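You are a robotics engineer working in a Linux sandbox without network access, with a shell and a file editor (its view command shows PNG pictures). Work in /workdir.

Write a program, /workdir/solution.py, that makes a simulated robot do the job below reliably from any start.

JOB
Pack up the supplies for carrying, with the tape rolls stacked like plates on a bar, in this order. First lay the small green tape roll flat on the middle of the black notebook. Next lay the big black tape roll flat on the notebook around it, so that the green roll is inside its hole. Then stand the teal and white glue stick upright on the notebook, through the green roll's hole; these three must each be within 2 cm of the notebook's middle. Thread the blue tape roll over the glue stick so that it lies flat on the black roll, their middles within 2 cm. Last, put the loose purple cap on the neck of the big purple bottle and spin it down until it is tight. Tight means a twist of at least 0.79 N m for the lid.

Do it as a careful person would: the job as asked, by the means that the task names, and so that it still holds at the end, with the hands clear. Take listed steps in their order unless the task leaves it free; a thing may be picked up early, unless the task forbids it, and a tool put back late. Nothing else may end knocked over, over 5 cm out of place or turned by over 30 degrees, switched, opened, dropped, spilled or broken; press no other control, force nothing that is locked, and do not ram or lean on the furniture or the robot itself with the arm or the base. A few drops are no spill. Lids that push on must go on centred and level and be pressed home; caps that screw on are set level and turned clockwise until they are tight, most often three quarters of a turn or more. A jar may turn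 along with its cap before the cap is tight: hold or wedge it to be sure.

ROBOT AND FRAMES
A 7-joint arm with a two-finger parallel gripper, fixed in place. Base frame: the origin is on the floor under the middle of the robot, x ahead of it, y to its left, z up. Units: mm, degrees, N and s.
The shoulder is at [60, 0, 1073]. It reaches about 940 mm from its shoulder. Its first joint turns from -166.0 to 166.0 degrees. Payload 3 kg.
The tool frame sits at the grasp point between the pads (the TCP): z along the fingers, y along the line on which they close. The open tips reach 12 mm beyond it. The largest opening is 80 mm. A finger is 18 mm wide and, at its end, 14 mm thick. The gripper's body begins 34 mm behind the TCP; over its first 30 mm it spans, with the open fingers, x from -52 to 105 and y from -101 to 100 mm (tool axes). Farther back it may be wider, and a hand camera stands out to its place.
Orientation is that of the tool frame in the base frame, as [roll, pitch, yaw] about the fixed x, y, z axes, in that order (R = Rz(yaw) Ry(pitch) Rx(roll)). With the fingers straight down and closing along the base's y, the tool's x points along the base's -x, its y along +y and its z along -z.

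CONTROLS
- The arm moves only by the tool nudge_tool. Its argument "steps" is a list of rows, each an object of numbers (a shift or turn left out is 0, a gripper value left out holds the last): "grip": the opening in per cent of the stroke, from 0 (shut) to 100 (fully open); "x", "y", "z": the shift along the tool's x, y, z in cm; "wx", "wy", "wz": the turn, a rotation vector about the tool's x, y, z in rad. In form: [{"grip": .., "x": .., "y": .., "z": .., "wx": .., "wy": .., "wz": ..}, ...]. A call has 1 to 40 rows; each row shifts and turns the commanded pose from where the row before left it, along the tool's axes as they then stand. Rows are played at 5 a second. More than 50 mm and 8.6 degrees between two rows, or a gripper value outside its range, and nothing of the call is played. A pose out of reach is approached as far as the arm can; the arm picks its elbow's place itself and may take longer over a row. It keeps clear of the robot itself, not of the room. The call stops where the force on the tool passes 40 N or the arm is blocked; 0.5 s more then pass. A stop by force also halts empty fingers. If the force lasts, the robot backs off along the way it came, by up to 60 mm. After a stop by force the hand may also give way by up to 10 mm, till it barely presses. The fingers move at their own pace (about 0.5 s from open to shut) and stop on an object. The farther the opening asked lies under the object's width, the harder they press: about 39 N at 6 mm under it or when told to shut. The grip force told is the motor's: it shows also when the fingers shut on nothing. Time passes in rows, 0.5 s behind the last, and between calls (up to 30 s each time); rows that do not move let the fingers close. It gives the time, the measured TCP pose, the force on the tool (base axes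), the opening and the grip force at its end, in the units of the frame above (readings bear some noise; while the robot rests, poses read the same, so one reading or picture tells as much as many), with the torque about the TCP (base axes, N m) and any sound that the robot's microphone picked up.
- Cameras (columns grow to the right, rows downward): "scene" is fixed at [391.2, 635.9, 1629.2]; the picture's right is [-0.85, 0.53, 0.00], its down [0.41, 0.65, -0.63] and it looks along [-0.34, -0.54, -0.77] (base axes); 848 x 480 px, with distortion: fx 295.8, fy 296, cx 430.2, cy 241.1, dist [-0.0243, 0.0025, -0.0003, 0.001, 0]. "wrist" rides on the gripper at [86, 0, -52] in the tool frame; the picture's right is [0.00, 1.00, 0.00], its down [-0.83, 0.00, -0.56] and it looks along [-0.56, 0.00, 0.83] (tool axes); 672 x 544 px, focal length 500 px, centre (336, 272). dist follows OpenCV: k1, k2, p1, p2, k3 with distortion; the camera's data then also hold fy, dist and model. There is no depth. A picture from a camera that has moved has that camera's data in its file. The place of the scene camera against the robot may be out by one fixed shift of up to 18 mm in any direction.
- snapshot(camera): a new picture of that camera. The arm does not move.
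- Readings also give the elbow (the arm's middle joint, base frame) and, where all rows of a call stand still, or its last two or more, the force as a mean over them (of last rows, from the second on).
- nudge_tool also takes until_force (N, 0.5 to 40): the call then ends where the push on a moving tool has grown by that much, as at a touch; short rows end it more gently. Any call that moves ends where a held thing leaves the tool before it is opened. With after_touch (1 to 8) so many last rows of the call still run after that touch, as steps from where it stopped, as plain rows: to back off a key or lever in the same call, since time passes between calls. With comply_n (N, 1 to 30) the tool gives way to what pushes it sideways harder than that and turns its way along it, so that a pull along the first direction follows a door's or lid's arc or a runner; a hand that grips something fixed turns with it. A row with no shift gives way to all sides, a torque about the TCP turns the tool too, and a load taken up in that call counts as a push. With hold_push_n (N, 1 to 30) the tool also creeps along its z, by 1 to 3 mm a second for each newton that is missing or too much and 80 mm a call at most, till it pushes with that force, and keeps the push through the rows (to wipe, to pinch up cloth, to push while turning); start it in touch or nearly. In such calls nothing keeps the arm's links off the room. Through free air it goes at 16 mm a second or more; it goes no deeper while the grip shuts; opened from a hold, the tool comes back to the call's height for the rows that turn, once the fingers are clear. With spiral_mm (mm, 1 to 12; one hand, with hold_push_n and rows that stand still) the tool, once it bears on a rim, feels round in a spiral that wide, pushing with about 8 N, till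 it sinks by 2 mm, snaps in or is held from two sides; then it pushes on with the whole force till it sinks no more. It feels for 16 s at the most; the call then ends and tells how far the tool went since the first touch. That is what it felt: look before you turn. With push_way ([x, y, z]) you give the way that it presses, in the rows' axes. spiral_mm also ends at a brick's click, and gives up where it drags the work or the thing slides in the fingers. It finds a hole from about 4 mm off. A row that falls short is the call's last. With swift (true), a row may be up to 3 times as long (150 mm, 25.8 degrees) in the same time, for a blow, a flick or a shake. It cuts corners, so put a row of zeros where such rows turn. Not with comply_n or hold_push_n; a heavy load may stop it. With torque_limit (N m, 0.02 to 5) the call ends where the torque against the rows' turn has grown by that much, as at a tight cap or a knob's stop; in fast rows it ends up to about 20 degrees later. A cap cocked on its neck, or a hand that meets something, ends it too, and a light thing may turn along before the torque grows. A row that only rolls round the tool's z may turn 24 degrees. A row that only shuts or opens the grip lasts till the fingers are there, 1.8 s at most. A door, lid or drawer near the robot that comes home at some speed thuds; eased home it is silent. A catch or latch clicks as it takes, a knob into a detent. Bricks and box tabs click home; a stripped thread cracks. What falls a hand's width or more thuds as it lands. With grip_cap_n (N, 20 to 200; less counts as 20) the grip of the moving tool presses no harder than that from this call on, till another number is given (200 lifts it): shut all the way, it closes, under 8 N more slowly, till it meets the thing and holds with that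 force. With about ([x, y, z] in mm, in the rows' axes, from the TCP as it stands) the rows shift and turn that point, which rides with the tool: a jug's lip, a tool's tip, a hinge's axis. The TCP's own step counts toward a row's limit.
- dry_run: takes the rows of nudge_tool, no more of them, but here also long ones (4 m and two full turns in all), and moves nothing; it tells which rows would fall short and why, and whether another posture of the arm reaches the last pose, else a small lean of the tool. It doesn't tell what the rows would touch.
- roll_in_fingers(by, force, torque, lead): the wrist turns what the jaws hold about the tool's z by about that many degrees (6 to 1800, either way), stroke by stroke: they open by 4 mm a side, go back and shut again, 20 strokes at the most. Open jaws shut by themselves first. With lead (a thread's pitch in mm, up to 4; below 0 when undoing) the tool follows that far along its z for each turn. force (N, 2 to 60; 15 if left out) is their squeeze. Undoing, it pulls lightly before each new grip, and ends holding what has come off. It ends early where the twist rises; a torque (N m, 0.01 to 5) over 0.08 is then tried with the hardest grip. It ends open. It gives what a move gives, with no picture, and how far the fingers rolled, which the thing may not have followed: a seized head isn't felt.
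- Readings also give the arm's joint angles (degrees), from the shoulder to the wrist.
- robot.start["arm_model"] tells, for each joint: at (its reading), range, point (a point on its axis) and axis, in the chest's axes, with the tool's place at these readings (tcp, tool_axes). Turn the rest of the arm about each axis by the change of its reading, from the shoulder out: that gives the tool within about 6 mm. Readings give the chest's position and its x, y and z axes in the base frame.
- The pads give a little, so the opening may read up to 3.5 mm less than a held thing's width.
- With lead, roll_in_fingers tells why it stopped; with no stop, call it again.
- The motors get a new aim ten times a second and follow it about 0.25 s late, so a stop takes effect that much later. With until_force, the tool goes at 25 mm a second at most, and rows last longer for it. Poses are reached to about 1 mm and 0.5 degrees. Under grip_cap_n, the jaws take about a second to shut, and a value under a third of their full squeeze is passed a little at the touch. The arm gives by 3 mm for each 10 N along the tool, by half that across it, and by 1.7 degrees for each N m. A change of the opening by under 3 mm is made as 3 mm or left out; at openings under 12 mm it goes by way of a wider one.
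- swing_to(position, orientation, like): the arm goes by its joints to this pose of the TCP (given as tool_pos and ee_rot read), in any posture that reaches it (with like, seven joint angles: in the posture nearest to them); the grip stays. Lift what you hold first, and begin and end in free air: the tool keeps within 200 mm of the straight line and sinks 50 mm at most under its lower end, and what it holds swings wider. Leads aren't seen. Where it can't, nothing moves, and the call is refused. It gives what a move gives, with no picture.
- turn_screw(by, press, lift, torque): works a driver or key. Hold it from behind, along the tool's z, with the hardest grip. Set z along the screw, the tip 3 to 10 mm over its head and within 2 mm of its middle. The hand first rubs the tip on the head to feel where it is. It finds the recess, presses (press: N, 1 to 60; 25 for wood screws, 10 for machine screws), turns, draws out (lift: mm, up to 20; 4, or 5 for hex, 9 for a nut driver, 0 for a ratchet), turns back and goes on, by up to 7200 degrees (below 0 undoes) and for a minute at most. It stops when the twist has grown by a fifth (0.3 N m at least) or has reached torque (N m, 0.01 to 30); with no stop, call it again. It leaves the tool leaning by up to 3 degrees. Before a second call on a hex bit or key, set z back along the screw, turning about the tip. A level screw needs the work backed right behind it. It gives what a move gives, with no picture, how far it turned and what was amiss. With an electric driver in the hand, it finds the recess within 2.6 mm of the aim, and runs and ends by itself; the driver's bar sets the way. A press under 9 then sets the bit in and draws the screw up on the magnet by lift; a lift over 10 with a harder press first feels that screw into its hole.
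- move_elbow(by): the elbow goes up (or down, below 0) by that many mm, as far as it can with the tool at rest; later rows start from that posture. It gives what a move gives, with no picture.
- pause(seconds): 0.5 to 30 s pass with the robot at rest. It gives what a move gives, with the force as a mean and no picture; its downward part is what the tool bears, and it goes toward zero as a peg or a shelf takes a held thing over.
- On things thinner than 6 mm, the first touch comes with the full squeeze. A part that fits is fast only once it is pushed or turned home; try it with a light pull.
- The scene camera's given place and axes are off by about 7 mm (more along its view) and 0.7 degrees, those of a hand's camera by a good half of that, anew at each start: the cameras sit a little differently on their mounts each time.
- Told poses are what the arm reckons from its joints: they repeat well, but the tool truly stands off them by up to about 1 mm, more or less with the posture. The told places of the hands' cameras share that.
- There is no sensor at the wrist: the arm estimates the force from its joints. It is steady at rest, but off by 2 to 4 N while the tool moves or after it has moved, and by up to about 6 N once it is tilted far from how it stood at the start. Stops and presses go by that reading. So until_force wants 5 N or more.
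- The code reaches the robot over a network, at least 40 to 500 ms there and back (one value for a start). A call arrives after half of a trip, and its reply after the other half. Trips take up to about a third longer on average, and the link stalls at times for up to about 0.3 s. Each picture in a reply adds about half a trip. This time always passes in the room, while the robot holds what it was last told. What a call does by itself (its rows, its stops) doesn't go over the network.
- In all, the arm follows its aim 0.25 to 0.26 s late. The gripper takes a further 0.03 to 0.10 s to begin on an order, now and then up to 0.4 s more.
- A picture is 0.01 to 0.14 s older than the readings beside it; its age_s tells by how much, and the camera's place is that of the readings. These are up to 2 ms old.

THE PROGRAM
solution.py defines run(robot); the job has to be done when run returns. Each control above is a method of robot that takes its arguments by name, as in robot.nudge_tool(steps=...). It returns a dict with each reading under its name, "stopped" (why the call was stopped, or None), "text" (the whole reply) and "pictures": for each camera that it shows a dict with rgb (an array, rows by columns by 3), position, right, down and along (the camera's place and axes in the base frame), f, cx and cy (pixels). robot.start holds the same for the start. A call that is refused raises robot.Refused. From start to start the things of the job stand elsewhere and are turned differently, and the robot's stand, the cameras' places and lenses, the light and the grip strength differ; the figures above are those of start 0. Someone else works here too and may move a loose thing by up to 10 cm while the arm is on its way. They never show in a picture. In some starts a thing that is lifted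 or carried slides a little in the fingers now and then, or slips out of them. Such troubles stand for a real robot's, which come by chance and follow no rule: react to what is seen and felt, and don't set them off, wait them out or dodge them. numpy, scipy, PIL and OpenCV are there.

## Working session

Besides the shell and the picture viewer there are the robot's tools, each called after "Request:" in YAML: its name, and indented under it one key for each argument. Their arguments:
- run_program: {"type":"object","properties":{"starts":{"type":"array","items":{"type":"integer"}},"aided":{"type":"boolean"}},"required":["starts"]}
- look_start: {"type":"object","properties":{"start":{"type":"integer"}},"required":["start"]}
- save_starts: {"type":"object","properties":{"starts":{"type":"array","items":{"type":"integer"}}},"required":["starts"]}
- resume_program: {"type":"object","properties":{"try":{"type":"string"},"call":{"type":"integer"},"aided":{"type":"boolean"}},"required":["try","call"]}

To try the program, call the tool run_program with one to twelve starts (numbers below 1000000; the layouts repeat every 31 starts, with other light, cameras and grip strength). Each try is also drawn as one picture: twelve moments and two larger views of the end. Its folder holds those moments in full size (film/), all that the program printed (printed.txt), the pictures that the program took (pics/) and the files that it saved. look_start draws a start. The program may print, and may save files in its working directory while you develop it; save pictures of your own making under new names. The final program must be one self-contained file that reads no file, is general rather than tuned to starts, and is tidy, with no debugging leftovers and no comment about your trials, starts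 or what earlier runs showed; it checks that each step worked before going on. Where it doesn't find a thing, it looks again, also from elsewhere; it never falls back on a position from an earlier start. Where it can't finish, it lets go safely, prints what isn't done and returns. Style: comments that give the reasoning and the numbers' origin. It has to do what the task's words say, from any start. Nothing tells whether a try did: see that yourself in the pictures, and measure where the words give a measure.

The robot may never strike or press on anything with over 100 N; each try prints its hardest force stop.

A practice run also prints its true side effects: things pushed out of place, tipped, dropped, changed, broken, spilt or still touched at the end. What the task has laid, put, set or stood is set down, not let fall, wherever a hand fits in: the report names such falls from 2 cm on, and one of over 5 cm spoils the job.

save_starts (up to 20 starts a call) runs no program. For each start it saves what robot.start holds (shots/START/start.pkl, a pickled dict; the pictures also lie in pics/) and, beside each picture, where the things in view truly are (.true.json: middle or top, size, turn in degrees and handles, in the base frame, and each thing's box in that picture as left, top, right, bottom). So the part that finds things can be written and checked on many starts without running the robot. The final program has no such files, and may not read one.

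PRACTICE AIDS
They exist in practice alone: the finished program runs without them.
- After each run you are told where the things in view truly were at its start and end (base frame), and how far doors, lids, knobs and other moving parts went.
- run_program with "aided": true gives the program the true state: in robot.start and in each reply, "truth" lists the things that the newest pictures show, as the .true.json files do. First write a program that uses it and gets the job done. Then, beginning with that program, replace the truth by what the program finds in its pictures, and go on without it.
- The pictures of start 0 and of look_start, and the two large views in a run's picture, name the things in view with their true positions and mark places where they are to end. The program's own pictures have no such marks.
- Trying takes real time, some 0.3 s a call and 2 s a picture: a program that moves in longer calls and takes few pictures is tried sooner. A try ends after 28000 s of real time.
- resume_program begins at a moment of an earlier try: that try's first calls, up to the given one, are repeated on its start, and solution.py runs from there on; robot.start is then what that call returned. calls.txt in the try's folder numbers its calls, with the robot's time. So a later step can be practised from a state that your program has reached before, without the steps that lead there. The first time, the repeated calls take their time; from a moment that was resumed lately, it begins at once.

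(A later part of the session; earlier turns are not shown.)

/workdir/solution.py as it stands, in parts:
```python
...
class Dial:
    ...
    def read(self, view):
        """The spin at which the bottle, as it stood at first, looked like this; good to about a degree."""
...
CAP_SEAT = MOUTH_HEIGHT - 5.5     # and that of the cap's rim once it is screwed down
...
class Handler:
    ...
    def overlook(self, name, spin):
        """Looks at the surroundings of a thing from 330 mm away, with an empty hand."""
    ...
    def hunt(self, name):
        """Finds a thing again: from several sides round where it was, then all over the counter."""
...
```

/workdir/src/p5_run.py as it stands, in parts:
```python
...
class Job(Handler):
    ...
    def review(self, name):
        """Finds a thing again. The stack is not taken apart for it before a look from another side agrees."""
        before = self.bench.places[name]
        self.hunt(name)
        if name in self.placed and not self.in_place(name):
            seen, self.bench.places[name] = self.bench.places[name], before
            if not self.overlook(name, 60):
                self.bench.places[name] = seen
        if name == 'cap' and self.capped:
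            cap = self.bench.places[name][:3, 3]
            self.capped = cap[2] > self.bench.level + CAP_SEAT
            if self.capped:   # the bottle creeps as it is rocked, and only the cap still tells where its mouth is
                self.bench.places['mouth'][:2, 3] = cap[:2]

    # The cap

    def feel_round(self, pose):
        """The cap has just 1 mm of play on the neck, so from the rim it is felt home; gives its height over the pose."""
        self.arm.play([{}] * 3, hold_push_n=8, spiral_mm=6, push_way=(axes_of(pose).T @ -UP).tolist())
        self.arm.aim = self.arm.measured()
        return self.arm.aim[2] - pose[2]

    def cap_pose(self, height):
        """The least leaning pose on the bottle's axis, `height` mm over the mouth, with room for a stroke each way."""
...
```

```bash
cd /workdir; rm -rf src_v6; cp -r src src_v6; python3 - <<'E'
p='src/p5_run.py'
s=open(p).read()
old=s[s.index("        if name == 'cap' and self.capped:\n            cap = self.bench"):s.index("    # The cap\n")]
s=s.replace(old,"\n")
s=s.replace('''        before = self.bench.places[name]
        self.hunt(name)
''','''        if name == 'cap' and self.capped and self.still_capped():
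            return self.stale.discard(name)
        before = self.bench.places[name]
        self.hunt(name)
''')
s=s.replace('''    def feel_round(self, pose):''','''    def still_capped(self):
        """Tells whether the cap is still on the bottle, and follows that by it, for the bottle creeps as it is rocked."""
        if any(self.overlook('cap', spin) for spin in (0, 90, -80)):
            cap = self.bench.places['cap'][:3, 3]
            self.capped = cap[2] > self.bench.level + CAP_SEAT
            if self.capped:
                self.bench.places['mouth'][:2, 3] = cap[:2]
        else:   # purple on purple, the cap may fail to show, but a bare mouth is plain to see
            self.capped = not self.overlook('mouth', 0)
        return self.capped

    def feel_round(self, pose):''')
open(p,'w').write(s)
E
sed -n 62,100p src/p5_run.py; ./build.sh; awk 'length>125' solution.py; cat src/p1_motion.py
```

```text
        self.stale.discard(name)
        if not self.in_place(name):
            raise Trouble(WORDS[name] + ' did not come to lie in its place')
        self.placed.append(name)
        if name == 'blue':   # it may have brushed the glue stick
            self.stale.add('glue')

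    def review(self, name):
        """Finds a thing again. The stack is not taken apart for it before a look from another side agrees."""
        if name == 'cap' and self.capped and self.still_capped():
            return self.stale.discard(name)
        before = self.bench.places[name]
        self.hunt(name)
        if name in self.placed and not self.in_place(name):
            seen, self.bench.places[name] = self.bench.places[name], before
            if not self.overlook(name, 60):
                self.bench.places[name] = seen

    # The cap

    def still_capped(self):
        """Tells whether the cap is still on the bottle, and follows that by it, for the bottle creeps as it is rocked."""
        if any(self.overlook('cap', spin) for spin in (0, 90, -80)):
            cap = self.bench.places['cap'][:3, 3]
            self.capped = cap[2] > self.bench.level + CAP_SEAT
            if self.capped:
                self.bench.places['mouth'][:2, 3] = cap[:2]
        else:   # purple on purple, the cap may fail to show, but a bare mouth is plain to see
            self.capped = not self.overlook('mouth', 0)
        return self.capped

    def feel_round(self, pose):
        """The cap has just 1 mm of play on the neck, so from the rim it is felt home; gives its height over the pose."""
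        self.arm.play([{}] * 3, hold_push_n=8, spiral_mm=6, push_way=(axes_of(pose).T @ -UP).tolist())
        self.arm.aim = self.arm.measured()
        return self.arm.aim[2] - pose[2]

    def cap_pose(self, height):
        """The least leaning pose on the bottle's axis, `height` mm over the mouth, with room for a stroke each way."""
1405 solution.py
"""Stacks the tape rolls and the glue stick on the notebook, then screws the cap onto the bottle.

The hand camera surveys the counter, and measures each thing again just before it is taken or built on. A thing
is lowered until it is felt to stand, and looked at afterwards; whatever has slipped, toppled or been moved is
found again and set right. Units are mm, degrees, N and N m, in the base frame unless said otherwise.
"""
import collections
import contextlib
import copy

import cv2
import numpy as np
from scipy import ndimage
from scipy.interpolate import interp1d
from scipy.sparse.csgraph import dijkstra
from scipy.spatial import ConvexHull, KDTree
from scipy.spatial.transform import Rotation

UP = np.array([0.0, 0.0, 1.0])
DOWN = np.diag([-1.0, 1.0, -1.0])       # tool axes with the fingers down and the camera facing ahead
SHOULDER = np.array([60.0, 0.0, 1073.0])
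UPPER_ARM, FOREARM = 326.6, 392.8       # shoulder-elbow and elbow-wrist, from the arm model
WRIST_BACK, WRIST_ASIDE = 207.0, 88.0   # the wrist's centre lies so far behind and beside the TCP
REACH = UPPER_ARM + FOREARM - 14        # a fully stretched arm tracks and feels badly
SPIN_RANGE = (-100.0, 185.0)            # joint 7 allows -119 to 209; near its ends the elbow swings out
TIP = 12.0                              # the fingertips reach this far beyond the TCP
STROKE = 80.0
MARGIN = 15.0                           # mm kept from everything on the way


class Trouble(Exception):
    """A step did not work out; the caller looks again and retries, or gives up."""


# Moving

def turn(vector_deg):
    return Rotation.from_rotvec(np.asarray(vector_deg, float), degrees=True).as_matrix()


def unit(v):
    return v / np.maximum(np.linalg.norm(v, axis=-1, keepdims=True), 1e-9)


def heading(deg):
    return np.array([np.cos(np.radians(deg)), np.sin(np.radians(deg)), 0.0])


def azimuth(p):
    p = np.asarray(p, float)
    return np.degrees(np.arctan2(p[..., 1] - SHOULDER[1], p[..., 0] - SHOULDER[0]))


def wrap(deg, middle=0.0, period=360.0):
    return (deg - middle + period / 2) % period - period / 2 + middle


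def flat_distance(a, b):
    return float(np.hypot(a[0] - b[0], a[1] - b[1]))


# A pose is [x, y, z, spin, roll, pitch]. Spin is the hand's yaw counted from the direction in which
# the arm reaches, so it is what joint 7 has to do, and straight lines between poses keep that joint in
# its range. Roll and pitch tilt the hand in its own yawed frame: while they stay, a held thing stays level.

def axes_of(q):
    q = np.asarray(q, float)
    yaw = (azimuth(q) + q[..., 3])[..., None] * UP
    tilt = np.stack([q[..., 4], q[..., 5], np.zeros_like(q[..., 4])], -1)
    return turn(yaw) @ turn(tilt) @ DOWN


def pose_of(p, axes):
    quaternion = Rotation.from_matrix(axes @ DOWN).as_quat()
    yaw = np.degrees(2 * np.arctan2(quaternion[..., 2:3], quaternion[..., 3:]))
    tilt = Rotation.from_matrix(turn(-yaw * UP) @ axes @ DOWN).as_rotvec(degrees=True)
    return np.concatenate([p, wrap(yaw - azimuth(p)[..., None], np.mean(SPIN_RANGE)), tilt[..., :2]], -1)


def raised(q, dz):
    return q + np.array([0, 0, dz, 0, 0, 0.0])


def sample_path(corners, step, angle=6.0):
    """Poses along straight lines between the corners, at most `step` mm and `angle` degrees apart."""
    poses = [corners[0]]
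    for a, b in zip(corners, corners[1:]):
        swing = abs(azimuth(b) - azimuth(a) + b[3] - a[3]) + np.linalg.norm(b[4:] - a[4:])
        count = max(1, int(np.ceil(max(np.linalg.norm(b[:3] - a[:3]) / step, swing / angle))))
        poses += [a + (b - a) * (i + 1) / count for i in range(count)]
    return np.array(poses)


def hand_balls(opening):
    """Balls (x, y, z, radius; tool axes) that cover the hand's underside and ends, its camera and its fingers."""
    body = [(x, y, -47, 13) for x in (-39, -19, 0, 20) for y in np.linspace(-88, 88, 10)]
    body += [(x, y, -75, 20) for x in (-12, 12) for y in (-82, 82)]
    camera = [(x, y, -47, 13) for x in (45, 70, 93) for y in (-13, 13)] + [(83, 0, -72, 22)]
    fingers = [(0, side * (opening / 2 + half), z, max(half, 10))
               for side in (-1, 1) for z, half in ((2, 7), (-20, 13))]
    return np.array(body + camera + fingers, float)


def arm_balls(poses, axes):
    """Balls over wrist and forearm with the elbow up, and how far the wrist is from the shoulder."""
    along = axes[:, :, 2]
    flange = poses[:, :3] - WRIST_BACK * along
    out = unit((flange - SHOULDER) * [1, 1, 0])
    out = unit(out - along * np.sum(out * along, 1, keepdims=True))
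    wrist = flange - WRIST_ASIDE * out
    span = np.linalg.norm(wrist - SHOULDER, axis=1, keepdims=True)
    line = (wrist - SHOULDER) / span
    run = (UPPER_ARM ** 2 - FOREARM ** 2 + span ** 2) / (2 * span)
    elbow = SHOULDER + run * line + np.sqrt(np.maximum(UPPER_ARM ** 2 - run ** 2, 0)) * unit(UP - line * line[:, 2:])
    back, left = unit(elbow - wrist), np.cross(out, along)
    # The forearm passes the wrist on its left side, and so stands out farther there.
    parts = [(flange + 125 * along, 52), (flange + 70 * along, 58), (flange, 60), (wrist, 62),
             (wrist + 70 * left, 62), (wrist + 80 * left + 75 * back, 45), (wrist + 60 * left + 150 * back, 50),
             (wrist + 230 * back, 65), (wrist + 310 * back, 70)]
    balls = np.stack([np.column_stack([centre, np.full(len(poses), radius)]) for centre, radius in parts], 1)
    return balls, span[:, 0]


def clearance(poses, tool_balls, posts):
    """For each pose, the least gap between arm, hand and load and the obstacles; it shrinks near the arm's limits too.

    Obstacles are upright posts (x, y, radius, top) that stand on the counter."""
    if len(poses) > 100:   # in parts, to spare memory
        return np.concatenate([clearance(part, tool_balls, posts) for part in np.array_split(poses, len(poses) // 50)])
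    axes = axes_of(poses)
    arm, span = arm_balls(poses, axes)
    centres = poses[:, None, :3] + np.einsum('nij,kj->nki', axes, tool_balls[:, :3])
    centres = np.concatenate([centres, arm[:, :, :3]], 1)
    radii = np.concatenate([tool_balls[:, 3], arm[0, :, 3]])
    gap = np.full(len(poses), 100.0)
    posts = posts[posts[:, 3] > (centres[:, :, 2] - radii).min() - 60]
    if len(posts):
        aside = np.hypot(centres[:, :, None, 0] - posts[:, 0], centres[:, :, None, 1] - posts[:, 1]) - posts[:, 2]
        above = centres[:, :, None, 2] - posts[:, 3]
        apart = np.hypot(np.maximum(aside, 0), np.maximum(above, 0)) + np.minimum(np.maximum(aside, above), 0)
        gap = np.minimum(gap, (apart - radii[:, None]).min((1, 2)))
    room = np.hypot(poses[:, 0] - SHOULDER[0], poses[:, 1] - SHOULDER[1]) - 270   # nearer, the arm folds up
    return np.minimum(gap, MARGIN + 3 * np.minimum(REACH - span, room))


def plan(start, goal, tool_balls, posts, toll):
    """The corners of a short and low way between two poses; `toll` prices each mm by where it lies.

    Random poses near the straight way make a road map, whose edges are checked in full only as they are needed."""
    dice = np.random.default_rng(0)
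    for count, spread in ((120, 1.0), (300, 2.0)):
        nodes = start + np.clip(dice.uniform(-0.4, 1.4, (count, 1)), 0, 1) * (goal - start)
        nodes += spread * dice.uniform(0, 1, (count, 1)) * dice.normal(size=(count, 6)) * [110, 110, 0, 70, 0, 8]
        nodes[:, 2] += spread * 220 * dice.uniform(0, 1, count) ** 2
        nodes[:, 3] = np.clip(nodes[:, 3], *SPIN_RANGE)
        nodes = np.vstack([raised(end, dz) for end in (start, goal) for dz in (25, 60, 110, 170, 240)] + [nodes])
        nodes = np.vstack([start, goal, nodes[clearance(nodes, tool_balls, posts) >= MARGIN]])
        # An end that lies close to something may be left or reached, but never by coming closer still.
        needed = np.minimum(clearance(nodes, tool_balls, posts), MARGIN) - 1
        lengths = np.linalg.norm((nodes[:, None] - nodes) * [1, 1, 1, 1.5, 3, 3], axis=2)
        linked = lengths <= np.sort(lengths, 1)[:, min(20, len(nodes) - 1), None]
        linked[:12] = True   # the ends and the poses above them
        first, second = np.nonzero(np.triu(linked | linked.T, 1))
        free = clearance((nodes[first] + nodes[second]) / 2, tool_balls, posts) >= np.minimum(needed[first], needed[second])
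        first, second = first[free], second[free]
        price = np.mean([toll(poses) for poses in np.linspace(nodes[first], nodes[second], 8)], 0)
        costs = np.full(lengths.shape, np.inf)
        costs[first, second] = 30 + lengths[first, second] * price
        costs, checked = np.minimum(costs, costs.T), set()
        while (before := dijkstra(costs, indices=0, return_predecessors=True)[1])[1] >= 0:
            way = [1]
            while way[0] != 0:
                way.insert(0, before[way[0]])
            for i, j in set(zip(way, way[1:])) - checked:
                checked.add((i, j))
                gaps = clearance(sample_path([nodes[i], nodes[j]], 15, 8), tool_balls, posts)
                if gaps.min() < min(needed[i], needed[j]):
                    costs[i, j] = costs[j, i] = np.inf
            if np.isfinite(costs[way[:-1], way[1:]]).all():
                return nodes[way[1:]]
    raise Trouble('there is no free way for the arm')


class Arm:
    """The robot's controls, with the commanded pose kept track of: every call's rows start from that."""

    def __init__(self, robot):
        self.robot = robot
        self.reading = robot.start
        self.aim = self.measured()

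    def measured(self):
        axes = Rotation.from_euler('xyz', self.reading['ee_rot'], degrees=True).as_matrix()
        return pose_of(np.array(self.reading['tool_pos'], float), axes)

    @property
    def width(self):
        return self.reading['width']

    def play(self, rows, **options):
        """Plays rows; tells whether they all ran, unstopped and within reach."""
        self.reading = self.robot.nudge_tool(steps=rows, **options)
        if self.reading['stopped'] or any(key.startswith('out of reach') for key in self.reading):
            self.aim = self.measured()
            return False
        return True

    def move(self, *corners, step=40.0, **options):
        """Goes through the given poses; tells whether it got there."""
        poses = sample_path([self.aim, *corners], step)
        axes = axes_of(poses)
        shifts = np.einsum('nji,nj->ni', axes[:-1], np.diff(poses[:, :3], axis=0)) / 10
        turns = Rotation.from_matrix(axes[:-1].transpose(0, 2, 1) @ axes[1:]).as_rotvec()
        rows = [dict(zip(('x', 'y', 'z', 'wx', 'wy', 'wz'), map(float, [*s, *t]))) for s, t in zip(shifts, turns)]
        if not all(self.play(rows[first:first + 40], **options) for first in range(0, len(rows), 40)):
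            return False
        self.aim = poses[-1]
        return True

    def grip(self, opening):
        self.play([{'grip': 100 * min(opening, STROKE) / STROKE}])

    def swing(self, pose):
        """Goes by the joints, into the posture with the elbow straight up; for free air only."""
        angles = Rotation.from_matrix(axes_of(pose)).as_euler('xyz', degrees=True)
        like = [float(azimuth(pose)), -10, 0, 95, 0, 90, float(-pose[3])]
        try:
            self.reading = self.robot.swing_to(position=pose[:3].tolist(), orientation=angles.tolist(), like=like)
            self.aim = self.measured()
        except self.robot.Refused:   # rows go as far as the arm can
            self.move(pose)

    def raise_elbow(self):
        """The elbow lags sideways in wide moves, whereas the planning counts on it being up."""
        if abs(np.cross(heading(azimuth(self.aim)), np.array(self.reading['elbow']) - SHOULDER)[2]) > 45:
            self.reading = self.robot.move_elbow(by=120)
```

```bash
cd /workdir; cat src/p2_vision.py; cat verify.py; cat setcall.py; head -c 1500 truth063.txt
```

```text
# Seeing. Everything is found with the hand camera by laying a model's outline over the picture.
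# A place is a 4 x 4 matrix: a thing's axes (z along its own axis) and its middle.

def place_of(centre, axes=np.eye(3)):
    centre, axes = np.asarray(centre, float), np.asarray(axes, float)
    place = np.zeros(np.broadcast_shapes(centre.shape[:-1], axes.shape[:-2]) + (4, 4))
    place[..., :3, :3], place[..., :3, 3], place[..., 3, 3] = axes, centre, 1
    return place


def tool_place(q):
    return place_of(np.asarray(q)[..., :3], axes_of(q))


def apply(place, points):
    return points @ np.swapaxes(place[..., :3, :3], -1, -2) + place[..., None, :3, 3]


def tilt_of(place):
    return float(np.degrees(np.arccos(np.clip(place[2, 2], -1, 1))))


def squared(place, across):
    """The same place of a round thing, turned about the thing's own axis till its y points the way `across`."""
    x = unit(np.cross(across, place[:3, 2]))
    return place_of(place[:3, 3], np.column_stack([x, np.cross(place[:3, 2], x), place[:3, 2]]))


# The hand camera's right, down and viewing axes and its place in the tool frame, as specified.
MOUNT = place_of([86.3, 0, -52.3], np.array([[0, 1, 0], [-0.8264, 0, -0.5631], [-0.5631, 0, 0.8264]]).T)


def ramp(x, none, full):
    return np.clip((x - none) / (full - none), 0, 1)


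# Colours are told by r = log(R/G) and b = log(B/G), which shade and exposure leave alone. Under the room's
# warm light (r, b) is about: wood (0.4, -0.5), grey and white (0.15, -0.1), green tape (-0.35, -0.55),
# teal (-0.5, -0.05), blue tape (-0.2, 0.45), purple (0.5, 0.6). Each ramp lies between two of these.
COLOURS = {
    'green': lambda r, b, v: ramp(r, 0.22, -0.1) * ramp(b, -0.18, -0.36),
    'teal': lambda r, b, v: ramp(r, 0.0, -0.3) * ramp(b, -0.42, -0.25) * ramp(b, 0.25, 0.12),
    'blue': lambda r, b, v: ramp(b - r, -0.1, 0.4) * ramp(b, 0.0, 0.2),
    'purple': lambda r, b, v: ramp(b, -0.1, 0.3) * ramp(r, 0.05, 0.25),
    'grey': lambda r, b, v: ramp(r - b, 0.62, 0.36) * ramp(r - b, -0.15, 0.0) * ramp(abs(r + b), 0.5, 0.3),
    'black': lambda r, b, v: COLOURS['grey'](r, b, v) * ramp(v, 190, 120),
    'white': lambda r, b, v: COLOURS['grey'](r, b, v) * ramp(v, 80, 130),
    'dark': lambda r, b, v: -np.log(v) / 0.6,   # an edge counts fully where one side is 1.8 times as bright
    'warm': lambda r, b, v: r - b,
    'wood': lambda r, b, v: ramp(r - b, 0.4, 0.6) * ramp(r, 0.15, 0.25) * ramp(r, 0.8, 0.65) * ramp(v, 45, 65),
}


class View:
    """A picture of the hand camera, with the hand and its load blanked out."""

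    def __init__(self, picture, mount_error=np.zeros(3), hand=()):
        told = place_of(picture['position'], np.array([picture[k] for k in ('right', 'down', 'along')]).T)
        self.tool = told @ np.linalg.inv(MOUNT)
        self.camera = self.tool @ place_of(mount_error) @ MOUNT
        self.focal, self.middle = picture['f'], np.array([picture['cx'], picture['cy']]) - 0.5
        smooth = cv2.GaussianBlur(picture['rgb'].astype(np.float32), (0, 0), 0.8) + 6   # 6 tames grain in the dark
        red, green, blue = cv2.split(smooth)
        self.channels = np.log(red / green), np.log(blue / green), red
        self.maps = {}
        self.free = np.ones(red.shape, np.float32)
        self.free = self.without([apply(self.tool, corners) for corners in hand]).free

    def pixels(self, local):
        return (local[..., :2] * (self.focal / np.maximum(local[..., 2:], 1)) + self.middle).astype(np.float32)

    def without(self, solids):
        """The same view with the given solids, each the hull of some points, blanked out as well."""
        view = copy.copy(self)
        view.free = self.free.copy()
        for corners in solids:
            local = apply(np.linalg.inv(self.camera), corners)
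            if local[:, 2].max() > 1:
                cv2.fillConvexPoly(view.free, cv2.convexHull(np.clip(self.pixels(local), -2e4, 2e4).astype(np.int32)), 0)
        return view

    def sample(self, colour, pixels):
        if colour != 'free' and colour not in self.maps:
            self.maps[colour] = COLOURS[colour](*self.channels).astype(np.float32)
        return np.vstack([cv2.remap(self.maps.get(colour, self.free), part, None, cv2.INTER_LINEAR)
                          for part in np.array_split(pixels, len(pixels) // 30000 + 1)])

    def at(self, colour, points):
        return self.sample(colour, self.pixels(apply(np.linalg.inv(self.camera), points)))


def finger_corners(opening):
    """Boxes round the fingertips and the thicker fingers behind them, with 1 mm to spare."""
    return [np.array([(x, side * (opening / 2 + y), z) for x in (-half, half) for y in (-1, thick) for z in span])
            for side in (-1, 1) for half, thick, span in ((10.5, 15, (-7, 10.5)), (12, 27, (-30, -6)))]


class Shape:
    """A thing's edges and faces, in its own axes.

    An edge point has the thing's colour on its inner side and something else on its outer side. It shows
    when just one of the two surfaces that meet there faces the camera."""

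    def __init__(self, colour, radius, height, hole=0.0):
        self.colour, self.radius, self.height, self.hole = colour, radius, height, hole
        self.edges = []
        self.faces = np.zeros((0, 3))   # points that must show the thing's colour

    def edge(self, colour, points, outward, first, second=np.zeros(3)):
        self.edges.append((colour, *(np.broadcast_to(v, points.shape) for v in (points, outward, first, second))))
        return self

    def wall(self, colour, rim, outward, top=None, bottom=None, sides=(), slant=0):
        """The outline of an upright wall: the far part of its top, the near part of its foot, its flanks.

        With `slant`, the ends are probed aslant, so that they also tell when the thing lies on its side."""
        for z, end in ((top, UP), (bottom, -UP)):
            if z is not None:
                self.edge(colour, rim + z * UP, unit(outward + slant * end), outward, end)
        for z in sides:
            self.edge(colour, rim + z * UP, outward, outward + np.roll(outward, 1, 0), outward + np.roll(outward, -1, 0))
        return self

    def showing(self, *points):
        self.faces = np.vstack(points)
        return self

    def half_height(self, tilt):
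        return self.height / 2 * abs(np.cos(np.radians(tilt))) + self.radius * np.sin(np.radians(tilt))


def circle(count):
    return np.array([heading(a) for a in np.arange(count) * 360 / count])


def rounded_box(length, width, corner, per_side):
    """Points round a rectangle with rounded corners, and the outward directions there."""
    points, outward = [], []
    half = np.array([length / 2 - corner, width / 2 - corner, 0])
    for way in (0, 90, 180, 270):
        ends = [half * np.sign(heading(way + a)) for a in (-45, 45)]
        bend = [heading(way + a) for a in (15, 30, 45, 60, 75) if corner > 10]
        points += [p + corner * heading(way) for p in np.linspace(*ends, per_side + 2)[1:-1]]
        points += [ends[1] + corner * w for w in bend]
        outward += [heading(way)] * per_side + bend
    return np.array(points), np.array(outward)


def roll_shape(colour, radius, height, hole):
    """A roll of tape; the pale card core, 3 mm thick round the hole, is its clearest mark."""
    ring, top, core = circle(48), height / 2 * UP, hole + 3.1
    shape = Shape(colour, radius, height, hole).showing(circle(16) * (radius + core) / 2 + top)
    shape.edge(colour, ring * core + top, -ring, UP).edge('dark', ring * core + top, -ring, UP)
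    if colour == 'black':   # its glossy flank mirrors the counter, so only its top has an outline
        return shape.edge(colour, ring * (radius - 0.3) + top, ring, UP)
    return shape.wall(colour, ring * (radius - 0.3), ring, height / 2, -height / 2)


def make_shapes():
    """The things of the job, as measured. Outlines are where the colour ends, a little inside glossy flanks."""
    ring = circle(36)
    glue = Shape('teal', 12.5, 97).showing(np.outer([36, 42, 46], UP), circle(6) * 7 + 44 * UP)
    glue.wall('teal', ring * 11.8, ring, 47.2, slant=0.8).wall('teal', ring * 11.3, ring, sides=np.linspace(16, 42, 5))
    glue.edge('teal', ring * 12 + 12.6 * UP, -UP, ring)
    glue.wall('white', ring * 11.8, ring, bottom=-48.5, slant=0.8)
    glue.wall('white', ring * 12.3, ring, sides=np.linspace(-42, 6, 6))
    cap = Shape('purple', 29, 40).showing(circle(8) * 22, circle(8) * 22 + 18 * UP)
    cap.wall('purple', ring * 28.2, ring, 18.8, -20, np.linspace(-16, 14, 5), 0.8)
    notebook = Shape('black', 130, 13).showing(rounded_box(120, 180, 10, 3)[0], rounded_box(50, 80, 10, 2)[0])
    notebook.wall('black', *rounded_box(148, 207, 0, 16), 6.5, -6.5)
    # The bottle's origin is the middle of its foot; the mouth is a shape of its own, on the same axis.
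    bottle = Shape('purple', 85, 0).showing(np.outer(np.arange(150, 240, 10), UP))
    bottle.wall('purple', *rounded_box(160, 90, 28, 5), bottom=2, sides=(30, 60, 90, 120))
    mouth = Shape('purple', 26, 0).showing(circle(12) * 22 - 20 * UP).edge('dark', ring * 25.7, ring, UP)
    # In the hand, little of the black roll's top is in sight, and its flank stands out against the counter.
    held_black = roll_shape('black', 57.5, 48, 38).wall('dark', circle(48) * 57.2, circle(48), None, -24, (-12, 0, 12))
    return {'green': roll_shape('green', 31, 19, 17.3), 'black': roll_shape('black', 57.5, 48, 38),
            'blue': roll_shape('blue', 56, 25, 38), 'glue': glue, 'cap': cap, 'notebook': notebook,
            'bottle': bottle, 'mouth': mouth, 'held black': held_black}


SHAPES = make_shapes()
MOUTH_HEIGHT = 252.5   # above the bottle's foot
# How much of an outline must be borne out. Teal is the glue stick's alone, but its white half is often in shade;
# the bottle has many purple curves that resemble its mouth.
GOOD_MATCH = collections.defaultdict(lambda: 0.48, glue=0.38, mouth=0.6)


def outline_match(view, shape, places, slack, need=0.6):
    """For each place, how well the outline fits to within `slack` mm (0 to 1), and the share of it in sight.

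    Hidden parts count as misses only as far as less than the share `need` is in sight."""
    local = np.linalg.inv(view.camera) @ places
    eye = -np.einsum('nji,nj->ni', local[:, :3, :3], local[:, :3, 3])
    total, seen, due = np.zeros((3, len(places)))
    for colour, points, outward, first, second in shape.edges:
        shows = (eye @ first.T > np.sum(points * first, 1)) != (eye @ second.T > np.sum(points * second, 1))
        used = shows.any(0)
        if not used.any():
            continue
        shows, centres = shows[:, used], apply(local, points[used])
        # Probes at mixed distances give the match a peak rather than a plateau.
        reach = np.maximum(slack * np.resize([0.5, 1.3, 0.9], used.sum()), 1.3 * centres[..., 2] / view.focal)
        step = reach[..., None] * (outward[used] @ local[:, :3, :3].transpose(0, 2, 1))
        inner, outer = view.pixels(centres - step), view.pixels(centres + step)
        free = shows & (view.sample('free', inner) + view.sample('free', outer) > 1.99)
        total += np.sum(free * np.clip(view.sample(colour, inner) - view.sample(colour, outer), -0.5, 1), 1)
        seen += free.sum(1)
        due += shows.sum(1)
    return total / np.maximum(seen, need * due + 1e-9), seen / np.maximum(due, 1)


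def face_match(view, shape, places):
    pixels = view.pixels(apply(np.linalg.inv(view.camera) @ places, shape.faces))
    free = view.sample('free', pixels)
    return np.sum(free * view.sample(shape.colour, pixels), 1) / np.maximum(free.sum(1), 0.4 * len(shape.faces))


def refine(view, shape, place, spread, slacks=(3, 1.6, 0.8), need=0.6, frame=np.eye(3), prior=0.0):
    """Improves a place by the cross-entropy method; gives it with its match.

    `spread` holds the first search's width for shifts (mm) and turns (degrees) in the axes of `frame`.
    With `prior`, moves that the picture does not ask for are avoided."""
    dice = np.random.default_rng(0)
    spread = np.asarray(spread, float)

    def moved(changes):
        shifts, turns = np.hsplit(changes * spread, 2)
        return place_of(place[:3, 3] + shifts @ frame.T, turn(turns @ frame.T) @ place[:3, :3])

    def match(changes, slack):
        return outline_match(view, shape, moved(changes), slack, need)[0]

    mean, scatter = np.zeros(6), np.eye(6)
    for slack in np.repeat(slacks, 4):
        changes = dice.multivariate_normal(mean, scatter, 200) * (spread > 0)
        best = changes[np.argsort(prior * np.sum(changes ** 2, 1) - match(changes, slack))[:24]]
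        scatter = 0.8 * (best - mean).T @ (best - mean) / len(best) + 0.2 * scatter + 1e-5 * np.eye(6)
        mean = best.mean(0)
    return moved(mean[None])[0], float(match(mean[None], slacks[-1])[0])


def search(view, shape, level, yaws, tilt, around=None, within=1100.0, need=0.6):
    """The best few places for a thing whose middle is at the height `level`, with their matches."""
    step, axes = max(3.0, shape.radius / 12), turn([0, tilt, 0])
    around = view.camera[:3, 3] if around is None else around
    span = np.arange(-within, within + 1, step)
    grid = np.stack(np.meshgrid(around[0] + span, around[1] + span, level), -1)[:, :, 0]
    # Only places near pixels of the thing's colour are worth a try.
    heart = axes @ shape.faces.mean(0)
    hits = (view.at(shape.colour, grid + heart[2] * UP) > 0.5) & (view.at('free', grid + heart[2] * UP) > 0.5)
    size = int(2 * np.linalg.norm(shape.faces @ axes.T - heart[2] * UP, axis=1).min() / step) + 3
    centres = grid[ndimage.maximum_filter(hits, size)]
    if not len(centres):
        return []
    places = np.concatenate([place_of(centres, turn(yaw * UP) @ axes) for yaw in yaws])
    places = places[face_match(view, shape, places) > 0.6]
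    if not len(places):
        return []
    matches = np.concatenate([outline_match(view, shape, part, 1.2 * step, need)[0]
                              for part in np.array_split(places, len(places) // 4000 + 1)])
    found = []
    while len(found) < 3 and matches.max() > 0.25:
        best = places[np.argmax(matches)]
        found.append((best, matches.max()))
        matches[np.linalg.norm(places[:, :2, 3] - best[:2, 3], axis=1) < shape.radius] = 0
    return found


def calibrate(pictures, opening):
    """The shift of the camera from its told place, in tool axes, from where the dark finger pads show.

    In the mean of several pictures the fingers stay sharp while the room blurs away."""
    view = View({**pictures[0], 'rgb': np.mean([p['rgb'] for p in pictures], 0)})
    pads = Shape('dark', 0, 0)
    for side in (-1, 1):
        back = np.linspace([9.4, side * (opening / 2 + 8.7), -6], [9.4, side * (opening / 2 + 8.7), 7], 18)
        tip = np.linspace([9.4, side * (opening / 2 + 2), 9.2], [9.4, side * (opening / 2 + 7.5), 9.2], 12)
        pads.edge('dark', back, [0, side, 0], [1, 0, 0]).edge('dark', tip, UP, [1, 0, 0])
    place, match = refine(view, pads, view.tool, [4, 4, 4, 0, 0, 0], (5, 2.5, 1, 0.4), 0.9, view.tool[:3, :3])
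    return -(np.linalg.inv(view.tool) @ place)[:3, 3], match


class Dial:
    """Tells how the bottle is turned under the hand, from its outline in pictures taken at known spins."""

    def __init__(self, views):
        self.known, self.depths = list(views), np.array([self.depth(view) for view in views.values()])
        self.spins = np.arange(min(views) - 6, max(views) + 6, 0.25)

    @staticmethod
    def depth(view):
        """How far each pixel lies inside the bottle's outline; the picture's last quarter shows only cap and fingers."""
        patches = ndimage.label(COLOURS['purple'](*view.channels)[:len(view.free) * 3 // 4] > 0.5)[0]
        inside = ndimage.binary_fill_holes(patches == 1 + np.argmax(np.bincount(patches.ravel(), minlength=2)[1:]))
        return ndimage.distance_transform_edt(inside) - ndimage.distance_transform_edt(~inside)

    def read(self, view):
        """The spin at which the bottle, as it stood at first, looked like this; good to about a degree."""
        depth = self.depth(view)
        rows, columns = np.nonzero(np.abs(depth) <= 1)
        misfits = interp1d(self.known, self.depths[:, rows, columns], axis=0, fill_value='extrapolate')(self.spins)
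        # Hand and bottle give by a few mm. That shifts and scales the outline, and must not pass for a turn.
        down, right = np.array(np.gradient(cv2.GaussianBlur(depth, (0, 0), 2)))[:, rows, columns]
        gives, weights = np.column_stack([down, right, down * rows + right * columns]), np.ones(len(rows))
        for _ in range(5):   # parts of the outline that fit badly count ever less
            rest = misfits - (misfits * weights) @ np.linalg.pinv(gives * weights[:, None]).T @ gives.T
            best = np.argmin(np.sum((rest * weights) ** 2, 1))
            weights = 1 / np.hypot(1, rest[best] / 1.5)
        return float(self.spins[best])
"""verify.py: checks end places and the cap's turn of unaided runs, from the reported truth (pasted in truth.txt)"""
import re,sys,json,glob,numpy as np,runpy
G=runpy.run_path('src_check.py')
LS=json.load(open('lidstart.json'))
def things(line): return {m[0].strip():(np.array(eval(m[1])),float(m[2])) for m in re.findall(r'[:;] ([a-z ]+) middle (\[.*?\]), turned (\S+) deg',line)}
def tool(f):
    p=json.load(open(f)); return G['place_of'](p['position'],np.array([p[k] for k in('right','down','along')]).T)@np.linalg.inv(G['MOUNT'])
def seton(d,s,bottle):
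    c,y0=LS[str(s%31)]; fs=sorted(glob.glob(d+'/pics/*_wrist.json')); T=[tool(f) for f in fs]
    g=[i for i,t in enumerate(T) if np.hypot(*(t[:2,3]-c[:2]))<15 and t[2,3]<975]
    if not g: return None
    i=g[-1]; j=next(j for j in range(i,len(T)) if np.hypot(*(T[j][:2,3]-bottle[:2]))<15 and T[j][2,3]<1200)-1
    R=T[j][:3,:3]@T[i][:3,:3].T
    return y0+np.degrees(np.arctan2(R[1,0],R[0,0])),fs[i][-14:-11],fs[j][-14:-11],np.round(T[j][:3,3])
if __name__=='__main__':
  for blk in open(sys.argv[1]).read().strip().split('\n\n'):
    L=blk.split('\n'); s=int(L[0].split()[0]); d=glob.glob('runs/*_start%d'%s)[0]
    a,b=things(L[1]),things(L[2]); nb=b['notebook'][0]
    D=lambda k,m:'%.0f/z%.0f'%(np.hypot(*(b[k][0]-m)[:2]),b[k][0][2])
    B0,B1=a['laundry detergent'],b['laundry detergent']; so=seton(d,s,B1[0])
    past=None
    if so and 'lid' in b: past=((B1[1]-b['lid'][1])-(B0[1]-so[0])-240+180)%360-180
    print(s,'green',D('insulating tape',nb),'black',D('duct tape',nb),'glue',D('glue stick',nb),'blue',D('masking tape',b['duct tape'][0]),'bottle %.0fmm %.0fdeg'%(np.linalg.norm(B1[0]-B0[0]),B1[1]-B0[1]),'| set-on rel',so and round((B0[1]-so[0])%360),so and so[1:3],'past',past and round(past))
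import glob,sys,re,numpy as np,verify
for blk in open(sys.argv[1]).read().strip().split('\n\n'):
    L=blk.split('\n'); s=int(L[0]); d=glob.glob('runs/%s_start%d'%(sys.argv[2],s))[0]
    B=verify.things(L[2])['laundry detergent'][0]; so=verify.seton(d,s,B)
    fs=sorted(glob.glob(d+'/pics/*_wrist.json'))[1:]; C=[l.split() for l in open(d+'/calls.txt').read().strip().split('\n')]
    sn=[int(c[0]) for c in C if 'snapshot' in c]; k=[f[-14:-11] for f in fs].index(so[2]); n=sn[k]
    T=verify.tool(fs[k]); t=[float(c[1]) for c in C]
    lat=np.median([t[i-1]-t[i-2] for i in sn])
    print(s,'picture call',n,'ee',np.round(verify.G['Rotation'].from_matrix(T[:3,:3]).as_euler('xyz',degrees=True),1),T[:3,3].round(),'snap %.1f'%lat,'next',np.round(np.diff(t[n-1:n+8]),1))
322
s: laundry detergent middle [339.0, 555.0, 1051.0], turned 35.0 degrees
e: insulating tape middle [530.0, 450.0, 932.0], turned 22.0 degrees; notebook middle [529.0, 451.0, 916.0], turned -136.0 degrees; duct tape middle [530.0, 448.0, 947.0], turned 22.0 degrees; glue stick middle [529.0, 451.0, 971.0], turned -121.0 degrees; masking tape middle [520.0, 450.0, 983.0], turned 150.0 degrees; laundry detergent middle [337.0, 553.0, 1051.0], turned 35.0 degrees; lid middle [337.0, 553.0, 1177.0], turned -171.0 degrees

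323
s: laundry detergent middle [320.0, 687.0, 1051.0], turned 126.0 degrees
e: insulating tape middle [466.0, 401.0, 932.0], turned 5.0 degrees; notebook middle [465.0, 397.0, 916.0], turned 76.0 degrees; duct tape middle [468.0, 401.0, 947.0], turned -107.0 degrees; glue stick middle [467.0, 400.0, 971.0], turned 66.0 degrees; masking tape middle [476.0, 394.0, 983.0], turned 16.0 degrees; laundry detergent middle [320.0, 686.0, 1051.0], turned 126.0 degrees; lid middle [320.0, 686.0, 1177.0], turned 158.0 degrees

324
s: laundry detergent middle [325.0, 580.0, 1051.0], turned 45.0 degrees
e: insulating tape middle [476.0, 405.0, 932.0], turned 90.0 degrees; notebook middle [474.0, 403.0, 916.0], turned 45.0 degrees; duct tape middle [474.0, 406.0, 947.0], turned -31.0 degrees; glue stick middle [476.0, 405.0, 971.0], turned 38.0 degrees; masking tape middle [467.0, 405.0, 983.0], turned -5.0 degrees; laundry detergent middle [328.0, 581.0, 1051.0], turned 4
```

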